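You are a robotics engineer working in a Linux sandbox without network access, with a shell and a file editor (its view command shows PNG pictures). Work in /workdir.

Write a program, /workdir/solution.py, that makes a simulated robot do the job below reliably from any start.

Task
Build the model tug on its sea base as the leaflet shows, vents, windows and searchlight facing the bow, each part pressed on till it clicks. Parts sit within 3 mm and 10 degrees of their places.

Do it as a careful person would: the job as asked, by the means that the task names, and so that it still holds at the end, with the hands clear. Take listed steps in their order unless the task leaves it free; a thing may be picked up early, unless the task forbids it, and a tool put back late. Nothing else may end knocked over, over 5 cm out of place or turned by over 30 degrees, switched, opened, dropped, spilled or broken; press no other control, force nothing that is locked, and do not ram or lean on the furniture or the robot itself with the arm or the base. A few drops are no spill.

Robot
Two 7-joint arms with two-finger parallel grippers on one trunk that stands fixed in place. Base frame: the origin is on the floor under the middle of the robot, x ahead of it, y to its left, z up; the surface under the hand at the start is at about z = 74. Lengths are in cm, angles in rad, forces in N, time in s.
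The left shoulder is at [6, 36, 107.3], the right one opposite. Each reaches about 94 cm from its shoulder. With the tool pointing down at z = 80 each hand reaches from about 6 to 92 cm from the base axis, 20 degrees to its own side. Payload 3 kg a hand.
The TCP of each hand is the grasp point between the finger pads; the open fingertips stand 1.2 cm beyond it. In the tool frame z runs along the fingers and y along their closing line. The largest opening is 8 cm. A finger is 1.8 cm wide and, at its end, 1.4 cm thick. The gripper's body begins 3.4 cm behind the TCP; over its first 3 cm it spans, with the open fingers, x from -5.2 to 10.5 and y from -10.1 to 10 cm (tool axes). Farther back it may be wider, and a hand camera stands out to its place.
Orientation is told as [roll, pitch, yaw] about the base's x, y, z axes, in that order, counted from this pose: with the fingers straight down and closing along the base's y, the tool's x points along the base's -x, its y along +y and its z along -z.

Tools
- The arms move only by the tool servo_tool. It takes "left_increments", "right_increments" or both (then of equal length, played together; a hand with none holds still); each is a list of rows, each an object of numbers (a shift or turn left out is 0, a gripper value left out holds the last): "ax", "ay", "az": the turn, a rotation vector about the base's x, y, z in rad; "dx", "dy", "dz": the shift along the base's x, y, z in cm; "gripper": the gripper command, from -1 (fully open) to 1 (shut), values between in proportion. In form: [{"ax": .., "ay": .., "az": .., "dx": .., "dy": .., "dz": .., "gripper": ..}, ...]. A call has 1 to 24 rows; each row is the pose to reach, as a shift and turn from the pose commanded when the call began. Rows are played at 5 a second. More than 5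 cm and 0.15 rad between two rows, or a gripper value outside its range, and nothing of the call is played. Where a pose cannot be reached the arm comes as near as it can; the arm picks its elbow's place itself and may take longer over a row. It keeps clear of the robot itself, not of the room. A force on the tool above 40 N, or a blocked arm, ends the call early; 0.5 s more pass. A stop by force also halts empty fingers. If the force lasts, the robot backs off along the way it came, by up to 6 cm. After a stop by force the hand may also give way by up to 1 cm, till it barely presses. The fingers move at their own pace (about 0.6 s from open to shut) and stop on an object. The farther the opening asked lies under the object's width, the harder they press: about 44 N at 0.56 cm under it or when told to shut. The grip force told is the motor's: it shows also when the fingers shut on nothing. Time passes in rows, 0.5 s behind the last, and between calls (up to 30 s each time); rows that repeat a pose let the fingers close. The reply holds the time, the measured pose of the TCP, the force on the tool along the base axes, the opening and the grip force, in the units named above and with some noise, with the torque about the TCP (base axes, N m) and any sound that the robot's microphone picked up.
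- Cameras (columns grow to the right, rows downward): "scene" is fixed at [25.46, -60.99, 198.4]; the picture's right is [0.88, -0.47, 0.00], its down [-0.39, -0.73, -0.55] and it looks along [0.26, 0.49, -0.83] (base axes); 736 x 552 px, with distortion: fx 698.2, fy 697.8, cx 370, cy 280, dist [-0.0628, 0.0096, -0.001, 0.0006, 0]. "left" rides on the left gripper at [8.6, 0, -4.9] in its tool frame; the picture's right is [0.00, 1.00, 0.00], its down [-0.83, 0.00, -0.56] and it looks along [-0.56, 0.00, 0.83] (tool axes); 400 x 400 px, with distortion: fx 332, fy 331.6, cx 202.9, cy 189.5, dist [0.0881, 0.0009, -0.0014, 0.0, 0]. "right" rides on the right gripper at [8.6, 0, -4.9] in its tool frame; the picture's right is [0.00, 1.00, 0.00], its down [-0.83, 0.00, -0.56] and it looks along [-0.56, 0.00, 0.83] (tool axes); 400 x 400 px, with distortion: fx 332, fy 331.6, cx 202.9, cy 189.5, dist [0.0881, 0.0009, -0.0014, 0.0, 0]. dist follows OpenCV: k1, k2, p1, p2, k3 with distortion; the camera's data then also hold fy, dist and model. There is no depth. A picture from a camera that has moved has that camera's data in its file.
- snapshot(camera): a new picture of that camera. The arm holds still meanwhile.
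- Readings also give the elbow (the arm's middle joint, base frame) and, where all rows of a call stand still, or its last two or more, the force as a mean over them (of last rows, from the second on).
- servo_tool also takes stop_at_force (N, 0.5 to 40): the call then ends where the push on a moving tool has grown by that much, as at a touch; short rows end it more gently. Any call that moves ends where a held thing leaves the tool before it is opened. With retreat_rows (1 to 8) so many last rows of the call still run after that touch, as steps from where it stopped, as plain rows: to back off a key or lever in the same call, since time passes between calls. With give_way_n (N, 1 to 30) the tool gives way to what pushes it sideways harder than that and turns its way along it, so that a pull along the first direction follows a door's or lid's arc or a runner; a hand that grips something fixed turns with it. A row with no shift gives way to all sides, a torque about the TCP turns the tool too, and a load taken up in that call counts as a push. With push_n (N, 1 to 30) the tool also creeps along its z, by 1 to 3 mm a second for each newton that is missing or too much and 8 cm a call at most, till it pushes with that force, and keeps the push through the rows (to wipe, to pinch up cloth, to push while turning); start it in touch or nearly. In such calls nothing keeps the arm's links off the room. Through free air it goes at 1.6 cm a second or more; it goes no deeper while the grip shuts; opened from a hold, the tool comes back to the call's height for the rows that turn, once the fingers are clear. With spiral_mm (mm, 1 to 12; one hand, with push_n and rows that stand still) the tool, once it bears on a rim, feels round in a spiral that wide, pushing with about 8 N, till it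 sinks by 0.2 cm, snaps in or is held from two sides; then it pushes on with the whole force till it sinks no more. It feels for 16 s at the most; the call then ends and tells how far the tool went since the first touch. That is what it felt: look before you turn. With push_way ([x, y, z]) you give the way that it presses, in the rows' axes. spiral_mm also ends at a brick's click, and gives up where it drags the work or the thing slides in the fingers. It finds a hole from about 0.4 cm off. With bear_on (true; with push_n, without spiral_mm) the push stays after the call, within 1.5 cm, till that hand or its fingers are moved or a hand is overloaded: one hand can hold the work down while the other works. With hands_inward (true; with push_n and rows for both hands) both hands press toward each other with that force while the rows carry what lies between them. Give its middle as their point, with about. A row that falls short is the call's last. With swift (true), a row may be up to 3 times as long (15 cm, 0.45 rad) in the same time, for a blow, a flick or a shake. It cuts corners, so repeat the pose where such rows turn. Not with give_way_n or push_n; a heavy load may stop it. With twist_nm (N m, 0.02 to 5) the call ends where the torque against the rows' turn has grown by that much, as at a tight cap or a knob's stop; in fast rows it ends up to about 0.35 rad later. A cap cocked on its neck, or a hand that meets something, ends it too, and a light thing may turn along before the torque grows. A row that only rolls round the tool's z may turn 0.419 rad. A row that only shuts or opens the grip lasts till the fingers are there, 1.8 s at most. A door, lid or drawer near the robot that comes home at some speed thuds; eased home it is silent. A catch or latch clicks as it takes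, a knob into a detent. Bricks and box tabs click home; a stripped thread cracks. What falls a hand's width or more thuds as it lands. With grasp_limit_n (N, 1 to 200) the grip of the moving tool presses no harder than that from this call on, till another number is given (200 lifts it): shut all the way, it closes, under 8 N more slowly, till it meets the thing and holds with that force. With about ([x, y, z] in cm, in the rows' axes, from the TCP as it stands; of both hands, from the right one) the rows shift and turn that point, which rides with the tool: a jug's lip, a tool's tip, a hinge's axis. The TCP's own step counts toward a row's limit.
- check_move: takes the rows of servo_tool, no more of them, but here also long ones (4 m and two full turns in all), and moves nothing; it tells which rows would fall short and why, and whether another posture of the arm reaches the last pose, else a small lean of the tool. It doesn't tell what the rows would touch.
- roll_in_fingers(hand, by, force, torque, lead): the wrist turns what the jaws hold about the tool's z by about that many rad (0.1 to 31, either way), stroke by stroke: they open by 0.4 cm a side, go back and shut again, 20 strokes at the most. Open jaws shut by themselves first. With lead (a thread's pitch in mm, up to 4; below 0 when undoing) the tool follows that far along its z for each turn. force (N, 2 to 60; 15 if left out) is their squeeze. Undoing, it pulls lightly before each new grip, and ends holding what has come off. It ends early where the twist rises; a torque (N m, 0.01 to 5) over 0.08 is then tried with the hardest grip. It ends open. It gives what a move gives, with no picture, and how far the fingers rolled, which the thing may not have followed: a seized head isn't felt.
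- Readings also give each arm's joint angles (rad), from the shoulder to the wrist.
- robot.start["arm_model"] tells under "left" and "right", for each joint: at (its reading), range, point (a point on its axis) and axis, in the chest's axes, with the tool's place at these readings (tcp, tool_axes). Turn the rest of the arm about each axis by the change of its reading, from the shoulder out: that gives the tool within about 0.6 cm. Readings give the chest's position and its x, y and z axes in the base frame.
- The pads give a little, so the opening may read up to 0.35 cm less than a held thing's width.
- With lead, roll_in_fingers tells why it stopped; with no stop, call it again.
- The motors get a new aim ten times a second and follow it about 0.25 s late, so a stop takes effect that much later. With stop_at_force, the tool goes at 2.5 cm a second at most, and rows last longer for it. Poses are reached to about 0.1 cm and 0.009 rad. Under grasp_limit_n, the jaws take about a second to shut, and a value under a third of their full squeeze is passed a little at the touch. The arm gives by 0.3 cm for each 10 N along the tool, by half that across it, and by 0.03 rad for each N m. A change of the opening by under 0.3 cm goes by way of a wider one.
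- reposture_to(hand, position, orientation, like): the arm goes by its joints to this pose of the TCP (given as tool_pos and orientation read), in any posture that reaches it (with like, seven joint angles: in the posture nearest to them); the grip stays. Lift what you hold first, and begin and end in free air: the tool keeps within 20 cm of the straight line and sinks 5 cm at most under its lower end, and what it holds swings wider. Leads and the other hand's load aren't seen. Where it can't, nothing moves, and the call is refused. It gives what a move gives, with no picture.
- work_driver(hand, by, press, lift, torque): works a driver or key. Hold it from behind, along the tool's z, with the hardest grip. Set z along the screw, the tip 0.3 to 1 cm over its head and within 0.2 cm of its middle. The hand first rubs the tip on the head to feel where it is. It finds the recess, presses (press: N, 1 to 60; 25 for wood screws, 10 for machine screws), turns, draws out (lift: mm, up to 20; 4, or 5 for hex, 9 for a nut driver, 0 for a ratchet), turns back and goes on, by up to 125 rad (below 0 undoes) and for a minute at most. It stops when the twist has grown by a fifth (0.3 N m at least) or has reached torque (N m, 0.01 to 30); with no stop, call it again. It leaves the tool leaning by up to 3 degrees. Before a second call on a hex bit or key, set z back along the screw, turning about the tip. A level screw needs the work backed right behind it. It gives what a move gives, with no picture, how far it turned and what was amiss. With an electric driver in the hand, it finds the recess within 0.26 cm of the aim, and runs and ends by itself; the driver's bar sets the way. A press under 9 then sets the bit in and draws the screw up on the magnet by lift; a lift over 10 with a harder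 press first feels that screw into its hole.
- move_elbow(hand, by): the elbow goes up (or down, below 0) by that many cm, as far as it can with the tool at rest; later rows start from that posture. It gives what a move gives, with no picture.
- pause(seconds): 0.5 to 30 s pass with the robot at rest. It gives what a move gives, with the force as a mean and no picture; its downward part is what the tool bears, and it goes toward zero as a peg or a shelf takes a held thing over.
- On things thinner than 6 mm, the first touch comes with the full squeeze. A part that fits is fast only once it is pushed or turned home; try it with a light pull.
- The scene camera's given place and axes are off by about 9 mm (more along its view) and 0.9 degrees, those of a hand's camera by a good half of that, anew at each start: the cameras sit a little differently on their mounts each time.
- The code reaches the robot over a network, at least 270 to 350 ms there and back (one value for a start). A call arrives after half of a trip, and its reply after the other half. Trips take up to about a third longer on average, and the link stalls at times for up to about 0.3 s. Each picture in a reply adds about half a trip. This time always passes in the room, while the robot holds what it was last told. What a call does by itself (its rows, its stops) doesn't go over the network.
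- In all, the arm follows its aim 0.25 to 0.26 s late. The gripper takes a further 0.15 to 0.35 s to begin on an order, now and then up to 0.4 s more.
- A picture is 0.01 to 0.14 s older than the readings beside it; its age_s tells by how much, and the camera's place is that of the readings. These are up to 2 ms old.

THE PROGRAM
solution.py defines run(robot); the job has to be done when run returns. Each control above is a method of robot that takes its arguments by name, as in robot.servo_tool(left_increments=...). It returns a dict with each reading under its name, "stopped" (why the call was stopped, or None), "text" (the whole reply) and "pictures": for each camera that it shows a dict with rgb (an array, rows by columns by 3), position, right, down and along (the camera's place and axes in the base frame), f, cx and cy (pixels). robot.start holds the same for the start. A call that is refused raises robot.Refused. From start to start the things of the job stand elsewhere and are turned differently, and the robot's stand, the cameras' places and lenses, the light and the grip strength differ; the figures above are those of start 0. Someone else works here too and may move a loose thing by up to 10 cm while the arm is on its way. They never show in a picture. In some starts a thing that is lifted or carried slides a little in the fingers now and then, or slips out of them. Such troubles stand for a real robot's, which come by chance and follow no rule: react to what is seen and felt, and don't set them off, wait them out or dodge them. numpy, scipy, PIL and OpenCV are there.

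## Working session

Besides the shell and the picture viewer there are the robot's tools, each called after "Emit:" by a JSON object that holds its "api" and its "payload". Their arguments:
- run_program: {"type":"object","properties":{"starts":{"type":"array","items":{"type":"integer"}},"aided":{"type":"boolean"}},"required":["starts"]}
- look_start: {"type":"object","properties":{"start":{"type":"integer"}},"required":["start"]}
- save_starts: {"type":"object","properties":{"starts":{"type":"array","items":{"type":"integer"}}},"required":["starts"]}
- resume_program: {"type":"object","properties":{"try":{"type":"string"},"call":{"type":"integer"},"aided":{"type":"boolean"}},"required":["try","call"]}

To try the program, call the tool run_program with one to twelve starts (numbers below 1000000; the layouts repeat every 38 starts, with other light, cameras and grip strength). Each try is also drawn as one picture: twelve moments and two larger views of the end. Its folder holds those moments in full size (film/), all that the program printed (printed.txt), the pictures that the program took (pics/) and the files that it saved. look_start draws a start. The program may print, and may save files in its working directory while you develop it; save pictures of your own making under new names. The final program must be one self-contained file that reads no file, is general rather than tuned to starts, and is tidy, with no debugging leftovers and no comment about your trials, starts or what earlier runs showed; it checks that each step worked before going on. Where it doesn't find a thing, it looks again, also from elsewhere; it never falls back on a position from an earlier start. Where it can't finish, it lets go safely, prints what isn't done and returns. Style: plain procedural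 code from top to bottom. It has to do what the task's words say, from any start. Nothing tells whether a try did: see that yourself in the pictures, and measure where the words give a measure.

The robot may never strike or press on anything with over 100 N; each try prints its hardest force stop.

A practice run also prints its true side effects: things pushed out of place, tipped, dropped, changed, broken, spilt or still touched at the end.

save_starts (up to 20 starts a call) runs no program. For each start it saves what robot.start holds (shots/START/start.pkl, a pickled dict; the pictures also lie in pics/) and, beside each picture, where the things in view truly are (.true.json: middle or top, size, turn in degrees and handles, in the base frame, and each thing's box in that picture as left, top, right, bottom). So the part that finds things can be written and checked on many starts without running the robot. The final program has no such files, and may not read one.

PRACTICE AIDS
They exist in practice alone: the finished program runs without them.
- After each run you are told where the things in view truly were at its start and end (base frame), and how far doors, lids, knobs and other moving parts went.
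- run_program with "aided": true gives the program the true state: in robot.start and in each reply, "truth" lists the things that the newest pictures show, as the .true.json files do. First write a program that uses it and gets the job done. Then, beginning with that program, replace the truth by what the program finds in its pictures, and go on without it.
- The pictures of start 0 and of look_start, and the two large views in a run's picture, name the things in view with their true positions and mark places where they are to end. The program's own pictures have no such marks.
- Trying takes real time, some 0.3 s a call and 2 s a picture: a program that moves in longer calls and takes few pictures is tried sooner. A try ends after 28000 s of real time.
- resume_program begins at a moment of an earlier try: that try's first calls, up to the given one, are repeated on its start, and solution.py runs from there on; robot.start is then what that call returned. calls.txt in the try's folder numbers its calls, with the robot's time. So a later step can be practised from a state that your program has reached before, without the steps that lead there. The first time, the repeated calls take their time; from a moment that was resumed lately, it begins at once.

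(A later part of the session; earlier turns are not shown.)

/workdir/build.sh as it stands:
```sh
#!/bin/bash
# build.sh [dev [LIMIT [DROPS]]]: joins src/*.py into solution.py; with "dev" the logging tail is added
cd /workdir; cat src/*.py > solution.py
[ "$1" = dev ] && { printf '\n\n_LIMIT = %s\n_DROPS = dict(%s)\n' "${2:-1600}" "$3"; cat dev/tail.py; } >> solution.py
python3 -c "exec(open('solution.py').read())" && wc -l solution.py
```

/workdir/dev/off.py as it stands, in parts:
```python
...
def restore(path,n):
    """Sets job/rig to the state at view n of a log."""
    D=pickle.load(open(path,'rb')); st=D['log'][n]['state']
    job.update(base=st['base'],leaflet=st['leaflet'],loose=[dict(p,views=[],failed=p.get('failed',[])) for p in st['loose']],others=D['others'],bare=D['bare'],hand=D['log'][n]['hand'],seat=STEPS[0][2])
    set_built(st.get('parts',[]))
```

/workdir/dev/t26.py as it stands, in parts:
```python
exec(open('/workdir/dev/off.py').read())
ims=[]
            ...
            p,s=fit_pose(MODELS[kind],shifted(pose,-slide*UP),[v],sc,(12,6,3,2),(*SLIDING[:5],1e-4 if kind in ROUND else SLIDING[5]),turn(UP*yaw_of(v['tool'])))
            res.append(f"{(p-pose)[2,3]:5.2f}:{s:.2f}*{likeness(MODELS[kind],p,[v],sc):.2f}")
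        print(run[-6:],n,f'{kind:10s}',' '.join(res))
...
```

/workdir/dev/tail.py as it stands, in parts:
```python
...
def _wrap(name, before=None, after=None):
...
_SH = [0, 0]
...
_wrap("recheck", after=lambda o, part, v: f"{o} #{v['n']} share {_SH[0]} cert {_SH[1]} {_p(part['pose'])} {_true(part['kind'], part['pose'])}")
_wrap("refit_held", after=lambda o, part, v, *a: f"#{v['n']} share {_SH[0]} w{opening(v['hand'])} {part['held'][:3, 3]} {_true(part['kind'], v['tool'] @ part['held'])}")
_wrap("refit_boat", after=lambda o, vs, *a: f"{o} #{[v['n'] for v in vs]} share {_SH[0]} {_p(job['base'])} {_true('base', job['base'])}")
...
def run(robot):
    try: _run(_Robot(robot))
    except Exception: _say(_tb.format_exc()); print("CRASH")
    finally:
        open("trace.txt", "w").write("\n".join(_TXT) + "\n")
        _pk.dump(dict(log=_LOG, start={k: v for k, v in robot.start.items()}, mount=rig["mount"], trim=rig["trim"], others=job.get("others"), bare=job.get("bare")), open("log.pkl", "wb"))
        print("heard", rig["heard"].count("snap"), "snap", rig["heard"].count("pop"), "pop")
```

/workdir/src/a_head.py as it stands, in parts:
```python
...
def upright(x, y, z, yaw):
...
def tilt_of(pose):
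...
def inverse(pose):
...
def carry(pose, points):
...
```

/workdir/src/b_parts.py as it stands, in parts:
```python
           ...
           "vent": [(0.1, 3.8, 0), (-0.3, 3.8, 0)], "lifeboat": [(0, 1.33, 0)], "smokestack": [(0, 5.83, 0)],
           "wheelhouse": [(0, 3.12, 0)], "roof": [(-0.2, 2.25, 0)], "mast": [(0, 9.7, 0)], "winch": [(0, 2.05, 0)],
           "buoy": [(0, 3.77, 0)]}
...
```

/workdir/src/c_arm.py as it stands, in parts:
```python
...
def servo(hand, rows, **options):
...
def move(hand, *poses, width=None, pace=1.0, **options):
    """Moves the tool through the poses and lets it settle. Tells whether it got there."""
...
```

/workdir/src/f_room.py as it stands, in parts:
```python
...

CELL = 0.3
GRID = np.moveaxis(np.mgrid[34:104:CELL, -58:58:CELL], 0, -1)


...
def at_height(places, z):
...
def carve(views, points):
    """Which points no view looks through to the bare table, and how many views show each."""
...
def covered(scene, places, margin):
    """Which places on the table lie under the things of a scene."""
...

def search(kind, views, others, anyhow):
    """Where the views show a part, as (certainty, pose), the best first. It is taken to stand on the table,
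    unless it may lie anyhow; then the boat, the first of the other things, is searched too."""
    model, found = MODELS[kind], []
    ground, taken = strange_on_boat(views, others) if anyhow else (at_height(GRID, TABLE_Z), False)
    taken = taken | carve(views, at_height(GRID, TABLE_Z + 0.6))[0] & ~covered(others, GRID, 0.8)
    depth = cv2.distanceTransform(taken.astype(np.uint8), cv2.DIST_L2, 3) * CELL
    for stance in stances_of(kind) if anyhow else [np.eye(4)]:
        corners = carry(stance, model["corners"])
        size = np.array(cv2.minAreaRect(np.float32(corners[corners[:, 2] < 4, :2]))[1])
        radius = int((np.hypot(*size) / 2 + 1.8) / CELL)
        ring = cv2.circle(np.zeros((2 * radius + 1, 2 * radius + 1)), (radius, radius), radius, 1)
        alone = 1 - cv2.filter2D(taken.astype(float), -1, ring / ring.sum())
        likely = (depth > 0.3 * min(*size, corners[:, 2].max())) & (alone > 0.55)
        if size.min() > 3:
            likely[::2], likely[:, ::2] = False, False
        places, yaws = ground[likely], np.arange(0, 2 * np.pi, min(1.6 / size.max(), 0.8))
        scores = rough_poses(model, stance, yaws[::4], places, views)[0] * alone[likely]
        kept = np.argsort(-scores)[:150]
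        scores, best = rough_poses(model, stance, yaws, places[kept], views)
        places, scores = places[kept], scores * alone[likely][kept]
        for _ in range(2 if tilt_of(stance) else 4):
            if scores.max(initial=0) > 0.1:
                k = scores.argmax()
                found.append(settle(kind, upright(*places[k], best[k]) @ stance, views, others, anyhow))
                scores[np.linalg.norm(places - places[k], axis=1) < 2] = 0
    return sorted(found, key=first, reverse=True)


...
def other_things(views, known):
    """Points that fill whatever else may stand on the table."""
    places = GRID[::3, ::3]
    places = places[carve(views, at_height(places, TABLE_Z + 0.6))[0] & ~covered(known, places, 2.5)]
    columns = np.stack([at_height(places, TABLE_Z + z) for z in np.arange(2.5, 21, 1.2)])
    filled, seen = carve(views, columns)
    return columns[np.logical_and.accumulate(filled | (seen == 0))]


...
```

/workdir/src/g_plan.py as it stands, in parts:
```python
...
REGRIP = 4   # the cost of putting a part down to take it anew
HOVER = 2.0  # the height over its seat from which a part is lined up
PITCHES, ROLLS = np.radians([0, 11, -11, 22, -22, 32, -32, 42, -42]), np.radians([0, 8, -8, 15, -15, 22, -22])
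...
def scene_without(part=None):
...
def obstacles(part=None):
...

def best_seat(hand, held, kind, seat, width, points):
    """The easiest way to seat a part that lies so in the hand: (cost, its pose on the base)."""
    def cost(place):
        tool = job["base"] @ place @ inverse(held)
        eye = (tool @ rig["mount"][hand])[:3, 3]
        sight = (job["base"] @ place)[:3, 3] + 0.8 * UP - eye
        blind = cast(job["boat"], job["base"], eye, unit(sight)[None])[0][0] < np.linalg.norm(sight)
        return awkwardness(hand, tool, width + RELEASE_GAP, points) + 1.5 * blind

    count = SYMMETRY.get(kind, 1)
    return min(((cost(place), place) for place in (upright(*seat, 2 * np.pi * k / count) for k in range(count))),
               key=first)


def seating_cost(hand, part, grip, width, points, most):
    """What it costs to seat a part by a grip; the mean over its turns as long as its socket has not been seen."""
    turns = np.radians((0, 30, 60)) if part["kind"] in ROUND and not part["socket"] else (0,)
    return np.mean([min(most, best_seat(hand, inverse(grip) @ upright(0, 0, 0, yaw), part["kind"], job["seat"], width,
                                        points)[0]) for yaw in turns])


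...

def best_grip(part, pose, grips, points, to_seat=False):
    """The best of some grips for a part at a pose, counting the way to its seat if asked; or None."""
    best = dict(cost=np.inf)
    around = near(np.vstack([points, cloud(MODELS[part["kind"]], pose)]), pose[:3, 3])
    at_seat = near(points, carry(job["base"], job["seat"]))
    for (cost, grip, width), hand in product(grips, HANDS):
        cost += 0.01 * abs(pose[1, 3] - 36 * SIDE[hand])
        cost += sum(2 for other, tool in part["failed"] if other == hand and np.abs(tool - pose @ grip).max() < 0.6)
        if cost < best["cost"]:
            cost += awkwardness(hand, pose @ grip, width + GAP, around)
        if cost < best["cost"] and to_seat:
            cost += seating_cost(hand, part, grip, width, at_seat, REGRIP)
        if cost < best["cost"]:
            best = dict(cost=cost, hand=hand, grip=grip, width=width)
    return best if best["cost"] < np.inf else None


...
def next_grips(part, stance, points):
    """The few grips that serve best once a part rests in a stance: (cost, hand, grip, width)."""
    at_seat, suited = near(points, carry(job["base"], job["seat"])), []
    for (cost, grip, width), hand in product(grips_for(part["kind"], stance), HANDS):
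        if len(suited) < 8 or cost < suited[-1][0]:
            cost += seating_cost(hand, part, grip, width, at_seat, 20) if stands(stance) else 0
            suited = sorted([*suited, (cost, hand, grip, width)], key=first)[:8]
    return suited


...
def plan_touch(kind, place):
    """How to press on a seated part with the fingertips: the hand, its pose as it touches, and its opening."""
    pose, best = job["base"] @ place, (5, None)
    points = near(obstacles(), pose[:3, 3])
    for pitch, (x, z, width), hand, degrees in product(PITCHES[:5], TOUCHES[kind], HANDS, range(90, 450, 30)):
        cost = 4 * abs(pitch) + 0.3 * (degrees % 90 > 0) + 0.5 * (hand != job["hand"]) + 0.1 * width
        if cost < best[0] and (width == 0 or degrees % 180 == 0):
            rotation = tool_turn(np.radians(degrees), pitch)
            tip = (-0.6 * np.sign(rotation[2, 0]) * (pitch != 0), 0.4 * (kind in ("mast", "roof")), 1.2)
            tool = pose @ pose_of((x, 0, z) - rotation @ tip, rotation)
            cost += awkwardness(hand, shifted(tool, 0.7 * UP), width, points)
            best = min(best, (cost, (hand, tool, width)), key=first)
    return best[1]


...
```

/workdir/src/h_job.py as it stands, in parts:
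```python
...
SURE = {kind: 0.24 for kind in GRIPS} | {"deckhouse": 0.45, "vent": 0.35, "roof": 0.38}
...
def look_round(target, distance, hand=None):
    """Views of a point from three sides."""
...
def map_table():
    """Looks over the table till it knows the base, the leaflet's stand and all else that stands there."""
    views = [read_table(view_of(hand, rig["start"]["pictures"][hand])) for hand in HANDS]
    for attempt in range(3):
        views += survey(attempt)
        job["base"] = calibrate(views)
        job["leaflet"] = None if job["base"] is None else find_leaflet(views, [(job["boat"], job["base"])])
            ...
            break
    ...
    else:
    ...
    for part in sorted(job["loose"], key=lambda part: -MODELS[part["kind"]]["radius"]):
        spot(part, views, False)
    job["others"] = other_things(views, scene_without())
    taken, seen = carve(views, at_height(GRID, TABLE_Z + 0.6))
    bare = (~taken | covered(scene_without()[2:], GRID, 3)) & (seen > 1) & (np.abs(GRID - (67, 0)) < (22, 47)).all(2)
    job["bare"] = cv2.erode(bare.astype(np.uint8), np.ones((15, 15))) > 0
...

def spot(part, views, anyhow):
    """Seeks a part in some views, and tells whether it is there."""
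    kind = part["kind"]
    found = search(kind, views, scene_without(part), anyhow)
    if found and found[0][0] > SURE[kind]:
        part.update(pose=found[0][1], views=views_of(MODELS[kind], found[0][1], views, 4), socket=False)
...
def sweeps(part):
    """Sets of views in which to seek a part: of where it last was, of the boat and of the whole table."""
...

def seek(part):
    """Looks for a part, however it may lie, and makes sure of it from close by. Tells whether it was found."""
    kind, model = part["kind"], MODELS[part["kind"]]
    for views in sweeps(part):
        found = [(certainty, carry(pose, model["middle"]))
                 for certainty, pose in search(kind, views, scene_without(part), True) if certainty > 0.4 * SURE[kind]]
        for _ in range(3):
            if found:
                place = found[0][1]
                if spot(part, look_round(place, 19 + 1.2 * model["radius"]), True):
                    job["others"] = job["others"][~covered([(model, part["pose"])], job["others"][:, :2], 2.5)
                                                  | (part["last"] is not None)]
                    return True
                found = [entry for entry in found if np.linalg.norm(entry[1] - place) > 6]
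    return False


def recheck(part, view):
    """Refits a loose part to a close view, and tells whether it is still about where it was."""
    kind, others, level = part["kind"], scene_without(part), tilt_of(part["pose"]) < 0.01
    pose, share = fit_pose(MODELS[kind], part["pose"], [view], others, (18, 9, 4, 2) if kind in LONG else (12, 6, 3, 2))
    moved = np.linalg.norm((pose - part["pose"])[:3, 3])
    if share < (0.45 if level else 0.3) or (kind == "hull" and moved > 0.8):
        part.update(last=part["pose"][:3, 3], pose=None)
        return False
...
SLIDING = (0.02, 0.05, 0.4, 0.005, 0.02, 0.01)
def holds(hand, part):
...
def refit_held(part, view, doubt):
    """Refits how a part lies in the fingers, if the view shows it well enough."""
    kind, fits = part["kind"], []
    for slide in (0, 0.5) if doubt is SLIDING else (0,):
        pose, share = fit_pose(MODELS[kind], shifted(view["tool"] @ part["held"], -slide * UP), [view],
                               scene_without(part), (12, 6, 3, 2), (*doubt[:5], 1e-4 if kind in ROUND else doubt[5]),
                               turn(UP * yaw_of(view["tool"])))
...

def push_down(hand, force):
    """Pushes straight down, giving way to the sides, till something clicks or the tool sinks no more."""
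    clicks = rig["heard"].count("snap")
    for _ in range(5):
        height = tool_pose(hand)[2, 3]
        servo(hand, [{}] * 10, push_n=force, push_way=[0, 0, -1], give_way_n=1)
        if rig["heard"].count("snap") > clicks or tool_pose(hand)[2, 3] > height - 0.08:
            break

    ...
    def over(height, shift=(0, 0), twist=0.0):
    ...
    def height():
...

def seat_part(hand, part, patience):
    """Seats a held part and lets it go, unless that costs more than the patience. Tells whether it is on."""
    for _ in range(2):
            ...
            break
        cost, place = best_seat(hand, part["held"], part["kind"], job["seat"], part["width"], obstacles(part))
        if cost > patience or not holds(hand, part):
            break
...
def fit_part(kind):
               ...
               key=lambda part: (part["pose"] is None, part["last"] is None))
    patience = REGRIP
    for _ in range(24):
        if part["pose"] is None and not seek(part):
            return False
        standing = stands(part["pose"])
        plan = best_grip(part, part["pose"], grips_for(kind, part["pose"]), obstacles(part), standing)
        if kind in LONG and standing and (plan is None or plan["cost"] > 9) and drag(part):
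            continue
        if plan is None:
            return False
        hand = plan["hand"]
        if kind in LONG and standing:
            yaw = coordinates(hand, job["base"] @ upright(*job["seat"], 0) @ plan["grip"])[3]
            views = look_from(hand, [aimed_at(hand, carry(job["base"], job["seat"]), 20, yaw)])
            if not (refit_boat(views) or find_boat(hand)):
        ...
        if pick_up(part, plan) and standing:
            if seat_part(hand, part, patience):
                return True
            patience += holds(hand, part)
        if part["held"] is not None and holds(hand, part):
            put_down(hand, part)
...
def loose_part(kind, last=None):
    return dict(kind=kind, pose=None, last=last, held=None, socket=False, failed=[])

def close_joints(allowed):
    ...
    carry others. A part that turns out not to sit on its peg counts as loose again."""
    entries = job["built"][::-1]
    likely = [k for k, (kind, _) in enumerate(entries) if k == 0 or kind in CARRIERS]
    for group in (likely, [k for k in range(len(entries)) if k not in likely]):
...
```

View /workdir/view/a.png

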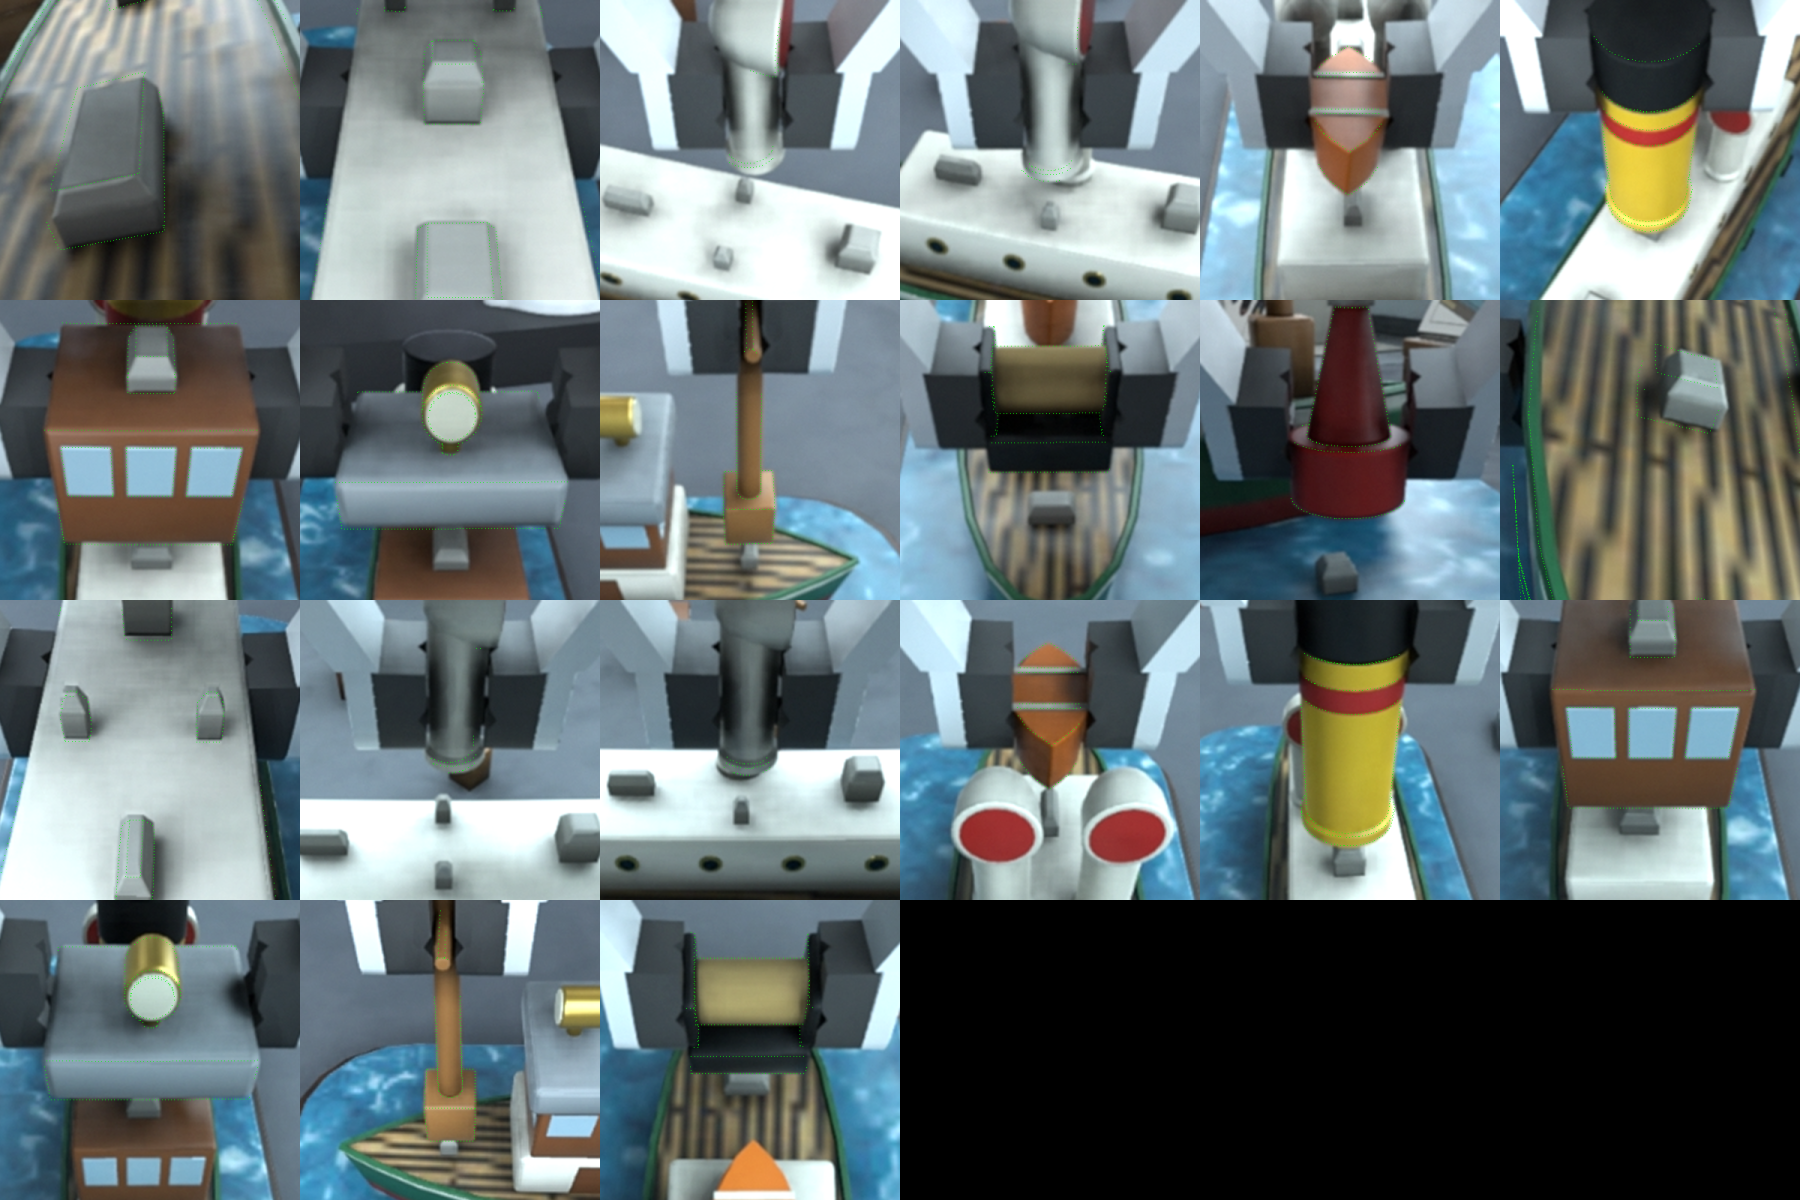

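```bash
cd /workdir && sed -e "s|^ims=\[\]|ims=[]; exec(open('src/e_fit.py').read().replace('slope = ((profile[:, 2:] - profile[:, :-2]) * steps[:, None]).sum(2)','slope = np.abs(((profile[:, 2:] - profile[:, :-2]) * steps[:, None]).sum(2))'))|" -e 's/\*{likeness(MODELS\[kind\],p,\[v\],sc):.2f}//' dev/t26.py > dev/t27.py && OPENBLAS_NUM_THREADS=1 python3 dev/t27.py 020_start0 020_start1
```

```text
start0 27 hull        0.88:0.42  0.28:0.49  0.05:0.74 -0.17:0.64 -0.75:0.54
start0 32 deckhouse   0.57:0.33  0.24:0.53 -0.02:0.78  0.03:0.77 -0.33:0.50
start0 36 vent        0.78:0.32  0.19:0.74 -0.19:0.65 -0.34:0.58 -0.47:0.58
start0 39 vent        0.72:0.43  0.10:0.58 -0.19:0.43 -0.21:0.48 -0.60:0.65
start0 42 lifeboat    0.70:0.48  0.63:0.56  0.00:0.85  0.00:0.82 -0.89:0.51
start0 46 smokestack  0.41:0.54  0.40:0.55 -0.06:0.95 -0.06:0.95 -0.88:0.39
start0 49 wheelhouse  1.03:0.26  0.09:0.57 -0.01:0.82 -0.31:0.43 -0.96:0.32
start0 52 roof        0.78:0.35  0.35:0.36  0.02:0.72 -0.16:0.48 -0.79:0.48
start0 55 mast        0.08:0.95  0.05:0.94 -0.01:0.91 -0.01:0.92 -0.87:0.68
start0 58 winch       0.86:0.51  0.01:0.77  0.01:0.76 -0.53:0.50 -0.72:0.48
start0 65 buoy        0.73:0.10  0.04:0.70  0.00:0.96  0.00:0.97 -0.57:0.18
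start1 27 hull        0.99:0.68  0.41:0.67  0.22:0.51 -0.46:0.42 -0.95:0.39
start1 32 deckhouse   0.71:0.38  0.07:0.84  0.05:0.93  0.05:0.85 -0.79:0.45
start1 36 vent        0.80:0.43 -0.02:0.55 -0.04:0.68 -0.06:0.64 -0.94:0.51
start1 43 vent        0.45:0.75  0.00:0.67 -0.25:0.73 -0.30:0.60 -0.31:0.62
start1 63 lifeboat    0.70:0.41  0.62:0.38 -0.00:0.96 -0.00:0.97 -0.77:0.40
start1 67 smokestack  0.49:0.54  0.48:0.43 -0.02:0.95 -0.52:0.61 -1.01:0.36
start1 70 wheelhouse  1.02:0.29  0.28:0.43  0.03:0.96 -0.32:0.42 -0.94:0.30
start1 77 roof        0.91:0.45  0.05:0.82  0.05:0.74 -0.00:0.67 -0.87:0.39
start1 80 mast        0.16:0.95  0.14:0.93  0.01:0.92 -0.04:0.92 -0.36:0.69
start1 83 winch       0.78:0.45  0.00:0.82 -0.00:0.82 -0.00:0.82 -0.72:0.55
```

```bash
cd /workdir && cat > dev/ed.py <<'EOF'
def sub(name, old, new, count=1):
    path=f'/workdir/{name}' if '/' in name else f'/workdir/src/{name}.py'; s=open(path).read()
    assert s.count(old)==count, (name, s.count(old), old[:60])
    open(path,'w').write(s.replace(old,new))
EOF
cat > /tmp/e1.py <<'EOF'
exec(open('/workdir/dev/ed.py').read())
sub('b_parts','"roof": [(-0.2, 2.25, 0)]','"roof": [(0, 0.92, 1.8)]')
sub('g_plan','0.4 * (kind in ("mast", "roof"))','0.4 * (kind == "mast")')
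sub('e_fit','''* steps[:, None]).sum(2)
''','''* steps[:, None]).sum(2)
    if view.get("either_way"):
        slope = np.abs(slope)
''')
sub('h_job','''    kind, fits = part["kind"], []
    for slide in (0, 0.5) if doubt is SLIDING else (0,):''','''    kind, fits = part["kind"], []
    # In the hand's shade the grey roof may look brighter or darker than what lies behind it.
    view = dict(view, either_way=kind == "roof")
    for slide in (0, 0.35, 0.7) if doubt is SLIDING else (0,):''')
sub('h_job','''        push_down(hand, force)
        if kind in LONG and height() > 0.3:
            servo(hand, [{}] * 6, push_n=force + 4, push_way=[0, 0, -1], spiral_mm=3)
        elif rig["heard"].count("snap") == clicks and height() < clear - 0.55:
            push_down(hand, 1.5 * force)
        if height() < (0.25 if rig["heard"].count("snap") == clicks else clear - 0.35):
            return True
''','''        if kind == "roof":
            # Clicked home while held, the roof would jerk the wheelhouse loose: fingertips press it on later.
            move(hand, over(0.28, shift, twist), pace=0.01, give_way_n=1, stop_at_force=3)
            on = height() < 0.43
        else:
            push_down(hand, force)
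            if kind in LONG and height() > 0.3:
                servo(hand, [{}] * 6, push_n=force + 4, push_way=[0, 0, -1], spiral_mm=3)
            elif rig["heard"].count("snap") == clicks and height() < clear - 0.55:
                push_down(hand, 1.5 * force)
            on = height() < (0.25 if rig["heard"].count("snap") == clicks else clear - 0.35)
        if on:
            return True
''')
# search
sub('f_room','''def search(kind, views, others, anyhow):
    """Where the views show a part, as (certainty, pose), the best first. It is taken to stand on the table,
    unless it may lie anyhow; then the boat, the first of the other things, is searched too."""
    model, found = MODELS[kind], []
''','''def search(kind, views, others, fallen=None):
    """Where the views show a part, as (certainty, pose), the best first. It is taken to stand on the table, unless
    a mask tells where it may have fallen; then the boat, the first of the other things, is searched too."""
    model, found, anyhow = MODELS[kind], [], fallen is not None
''')
sub('f_room','''(alone > 0.55)
''','''(alone > 0.55)
        if tilt_of(stance):
            likely &= fallen
''')
sub('f_room','''    places = GRID[::3, ::3]
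    places = places[carve(views, at_height(places, TABLE_Z + 0.6))[0] & ~covered(known, places, 2.5)]
''','''    taken = carve(views, at_height(GRID, TABLE_Z + 0.6))[0] & (GRID[..., 0] > TABLE_FRONT)
    taken = cv2.morphologyEx(taken.astype(np.uint8), cv2.MORPH_OPEN, np.ones((3, 3))) > 0
    places = GRID[::3, ::3][taken[::3, ::3] & ~covered(known, GRID[::3, ::3], 2.5)]
''')
sub('f_room','''CELL = 0.3
''','''CELL = 0.3
TABLE_FRONT = 40  # nearer than this the robot's own shade and body get into the pictures
''')
sub('h_job','''        spot(part, views, False)
''','''        spot(part, views, search(part["kind"], views, scene_without(part)))
''')
sub('h_job','''    bare = (~taken |''','''    job["foreign"] = cv2.dilate((taken & ~covered(scene_without(), GRID, 2.5)).astype(np.uint8), np.ones((5, 5))) > 0
    bare = (~taken |''')
sub('h_job','''def spot(part, views, anyhow):
    """Seeks a part in some views, and tells whether it is there."""
    kind = part["kind"]
    found = search(kind, views, scene_without(part), anyhow)
    if found''','''def spot(part, views, found):
    """Takes the best of what a search found in some views for the part, if it is sure enough, and tells so."""
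    kind = part["kind"]
    if found''')
s=open('/workdir/src/h_job.py').read(); a=s.index('def seek(part):'); b=s.index('def recheck(')
s=s[:a]+'''def seek(part):
    """Looks for a part, however it may lie, and makes sure of it from close by. Tells whether it was found."""
    def around(place, found, within):
        return [entry for entry in found if (np.linalg.norm(carry(entry[1], model["middle"]) - place) < 6) == within]

    kind, model, others = part["kind"], MODELS[part["kind"]], scene_without(part)
    fallen = None if part["last"] is None else ~job["foreign"]
    for views in sweeps(part):
        found = [entry for entry in search(kind, views, others, fallen) if entry[0] > 0.4 * SURE[kind]]
        for _ in range(3):
            if not found:
                break
            place = carry(found[0][1], model["middle"])
            close = look_round(place, 19 + 1.2 * model["radius"])
            if spot(part, close, around(place, search(kind, close, others, fallen), True)):
                if fallen is None:
                    job["others"] = job["others"][~covered([(model, part["pose"])], job["others"][:, :2], 2.5)]
                    job["foreign"] &= ~covered([(model, part["pose"])], GRID, 3.5)
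                return True
            found = around(place, found, False)
    return False


'''+s[b:]
open('/workdir/src/h_job.py','w').write(s)
# seating costs
sub('g_plan','''def seating_cost(hand, part, grip, width, points, most):
    """What it costs to seat a part by a grip; the mean over its turns as long as its socket has not been seen."""
    turns = np.radians((0, 30, 60)) if part["kind"] in ROUND and not part["socket"] else (0,)
    return np.mean([min(most, best_seat(hand, inverse(grip) @ upright(0, 0, 0, yaw), part["kind"], job["seat"], width,
                                        points)[0]) for yaw in turns])
''','''def seating_cost(hand, part, grip, width, points, otherwise):
    """What it costs to seat a part by a grip, or what it costs otherwise if that is too tight a fit.
    As long as a socket has not been seen, this is a mean over its turns."""
    turns = np.radians((0, 30, 60)) if part["kind"] in ROUND and not part["socket"] else (0,)
    costs = [best_seat(hand, inverse(grip) @ upright(0, 0, 0, yaw), part["kind"], width, points)[0] for yaw in turns]
    return np.mean([cost if cost < job["tightest"] else otherwise for cost in costs])
''')
sub('g_plan','def best_seat(hand, held, kind, seat, width, points):','def best_seat(hand, held, kind, width, points):')
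sub('g_plan','''    return min(((cost(place), place) for place in (upright(*seat, 2 * np.pi * k / count) for k in range(count))),
               key=first)''','''    places = [upright(*job["seat"], 2 * np.pi * k / count) for k in range(count)]
    return min(((cost(place), place) for place in places), key=first)''')
sub('g_plan','''def best_grip(part, pose, grips, points, to_seat=False):
    """The best of some grips for a part at a pose, counting the way to its seat if asked; or None."""''','''def best_grip(part, pose, grips, points, by_detour=None):
    """The best of some grips for a part at a pose, or None. Seating it counts too, if the cost is given
    of doing so by a detour over the table."""''')
sub('g_plan','''        if cost < best["cost"] and to_seat:
            cost += seating_cost(hand, part, grip, width, at_seat, REGRIP)''','''        if cost < best["cost"] and by_detour:
            cost += seating_cost(hand, part, grip, width, at_seat, by_detour)''')
sub('g_plan','''at_seat, 20) if stands''','''at_seat, HOPELESS) if stands''')
sub('g_plan','''HOVER = 2.0''','''HOPELESS = 20  # the cost of a grip by which a part cannot be seated
HOVER = 2.0''')
sub('h_job','''def seat_part(hand, part, patience):
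    """Seats a held part and lets it go, unless that costs more than the patience. Tells whether it is on."""''','''def seat_part(hand, part):
    """Seats a held part and lets it go, unless there is too little room for the hand. Tells whether it is on."""''')
sub('h_job','''part["kind"], job["seat"], part["width"], obstacles(part))
        if cost > patience or''','''part["kind"], part["width"], obstacles(part))
        if cost > job["tightest"] + 1 or''')
sub('h_job','''    patience = REGRIP
    for _ in range(24):''','''    for job["tightest"] in (4, 6, 8, 10):
        by_detour = REGRIP + next_grips(dict(part, socket=True), np.eye(4), obstacles(part))[0][0]
        if by_detour < HOPELESS:
            break
    for _ in range(24):''')
sub('h_job','obstacles(part), standing)','obstacles(part), standing * by_detour)')
sub('h_job','''        if plan is None:
            return False
        hand = plan["hand"]
''','''        if plan is None:
            job["foreign"] |= covered([(MODELS[kind], part["pose"])], GRID, 2)
            part.update(pose=None)
            continue
        hand = plan["hand"]
''')
sub('h_job','''            if seat_part(hand, part, patience):
                return True
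            patience += holds(hand, part)
''','''            if seat_part(hand, part):
                return True
            job["tightest"] += holds(hand, part)
''')
sub('h_job','''    entries = job["built"][::-1]
''','''    roofed = any(kind == "roof" for kind, _ in job["built"])
    entries = [entry for entry in job["built"][::-1] if not (roofed and entry[0] == "wheelhouse")]
''')
sub('dev/tail.py','''_wrap("refit_held", after=lambda o, part, v, *a: f"#{v['n']} share {_SH[0]}''','''_wrap("fit_pose", after=lambda o, *a, **k: _SH.append(round(o[1], 2)))
_wrap("refit_held", after=lambda o, part, v, d: f"#{v['n']} share {_SH[-3:] if d is SLIDING else _SH[0]}''')
sub('dev/tail.py','bare=job.get("bare")','bare=job.get("bare"), foreign=job.get("foreign")')
sub('dev/off.py',"bare=D['bare'],","bare=D['bare'],foreign=D.get('foreign'),tightest=4,")
EOF
python3 /tmp/e1.py && ./build.sh dev 1800 && awk 'length>120' src/*.py
```

```text
1762 solution.py
    suited, tree, places = next_grips(part, stance, points), cKDTree(points[:, :2]), GRID[::8, ::8][job["bare"][::8, ::8]]
```

```bash
cd /workdir && cat > /tmp/e2.py <<'EOF'
exec(open('/workdir/dev/ed.py').read())
sub('g_plan','''    suited, tree, places = next_grips(part, stance, points), cKDTree(points[:, :2]), GRID[::8, ::8][job["bare"][::8, ::8]]
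''','''    suited, tree = next_grips(part, stance, points), cKDTree(points[:, :2])
    places = GRID[::8, ::8][job["bare"][::8, ::8]]
''')
sub('h_job','''            part.update(pose=None)
            continue
''','''            part.update(pose=None, baffled=part["baffled"] + 1)
            continue
''')
sub('h_job','''        if part["pose"] is None and not seek(part):
''','''        if part["baffled"] > 2 or (part["pose"] is None and not seek(part)):
''')
sub('h_job','socket=False, failed=[])','socket=False, failed=[], baffled=0)')
EOF
python3 /tmp/e2.py && ./build.sh dev 1900
```

```text
1763 solution.py
```

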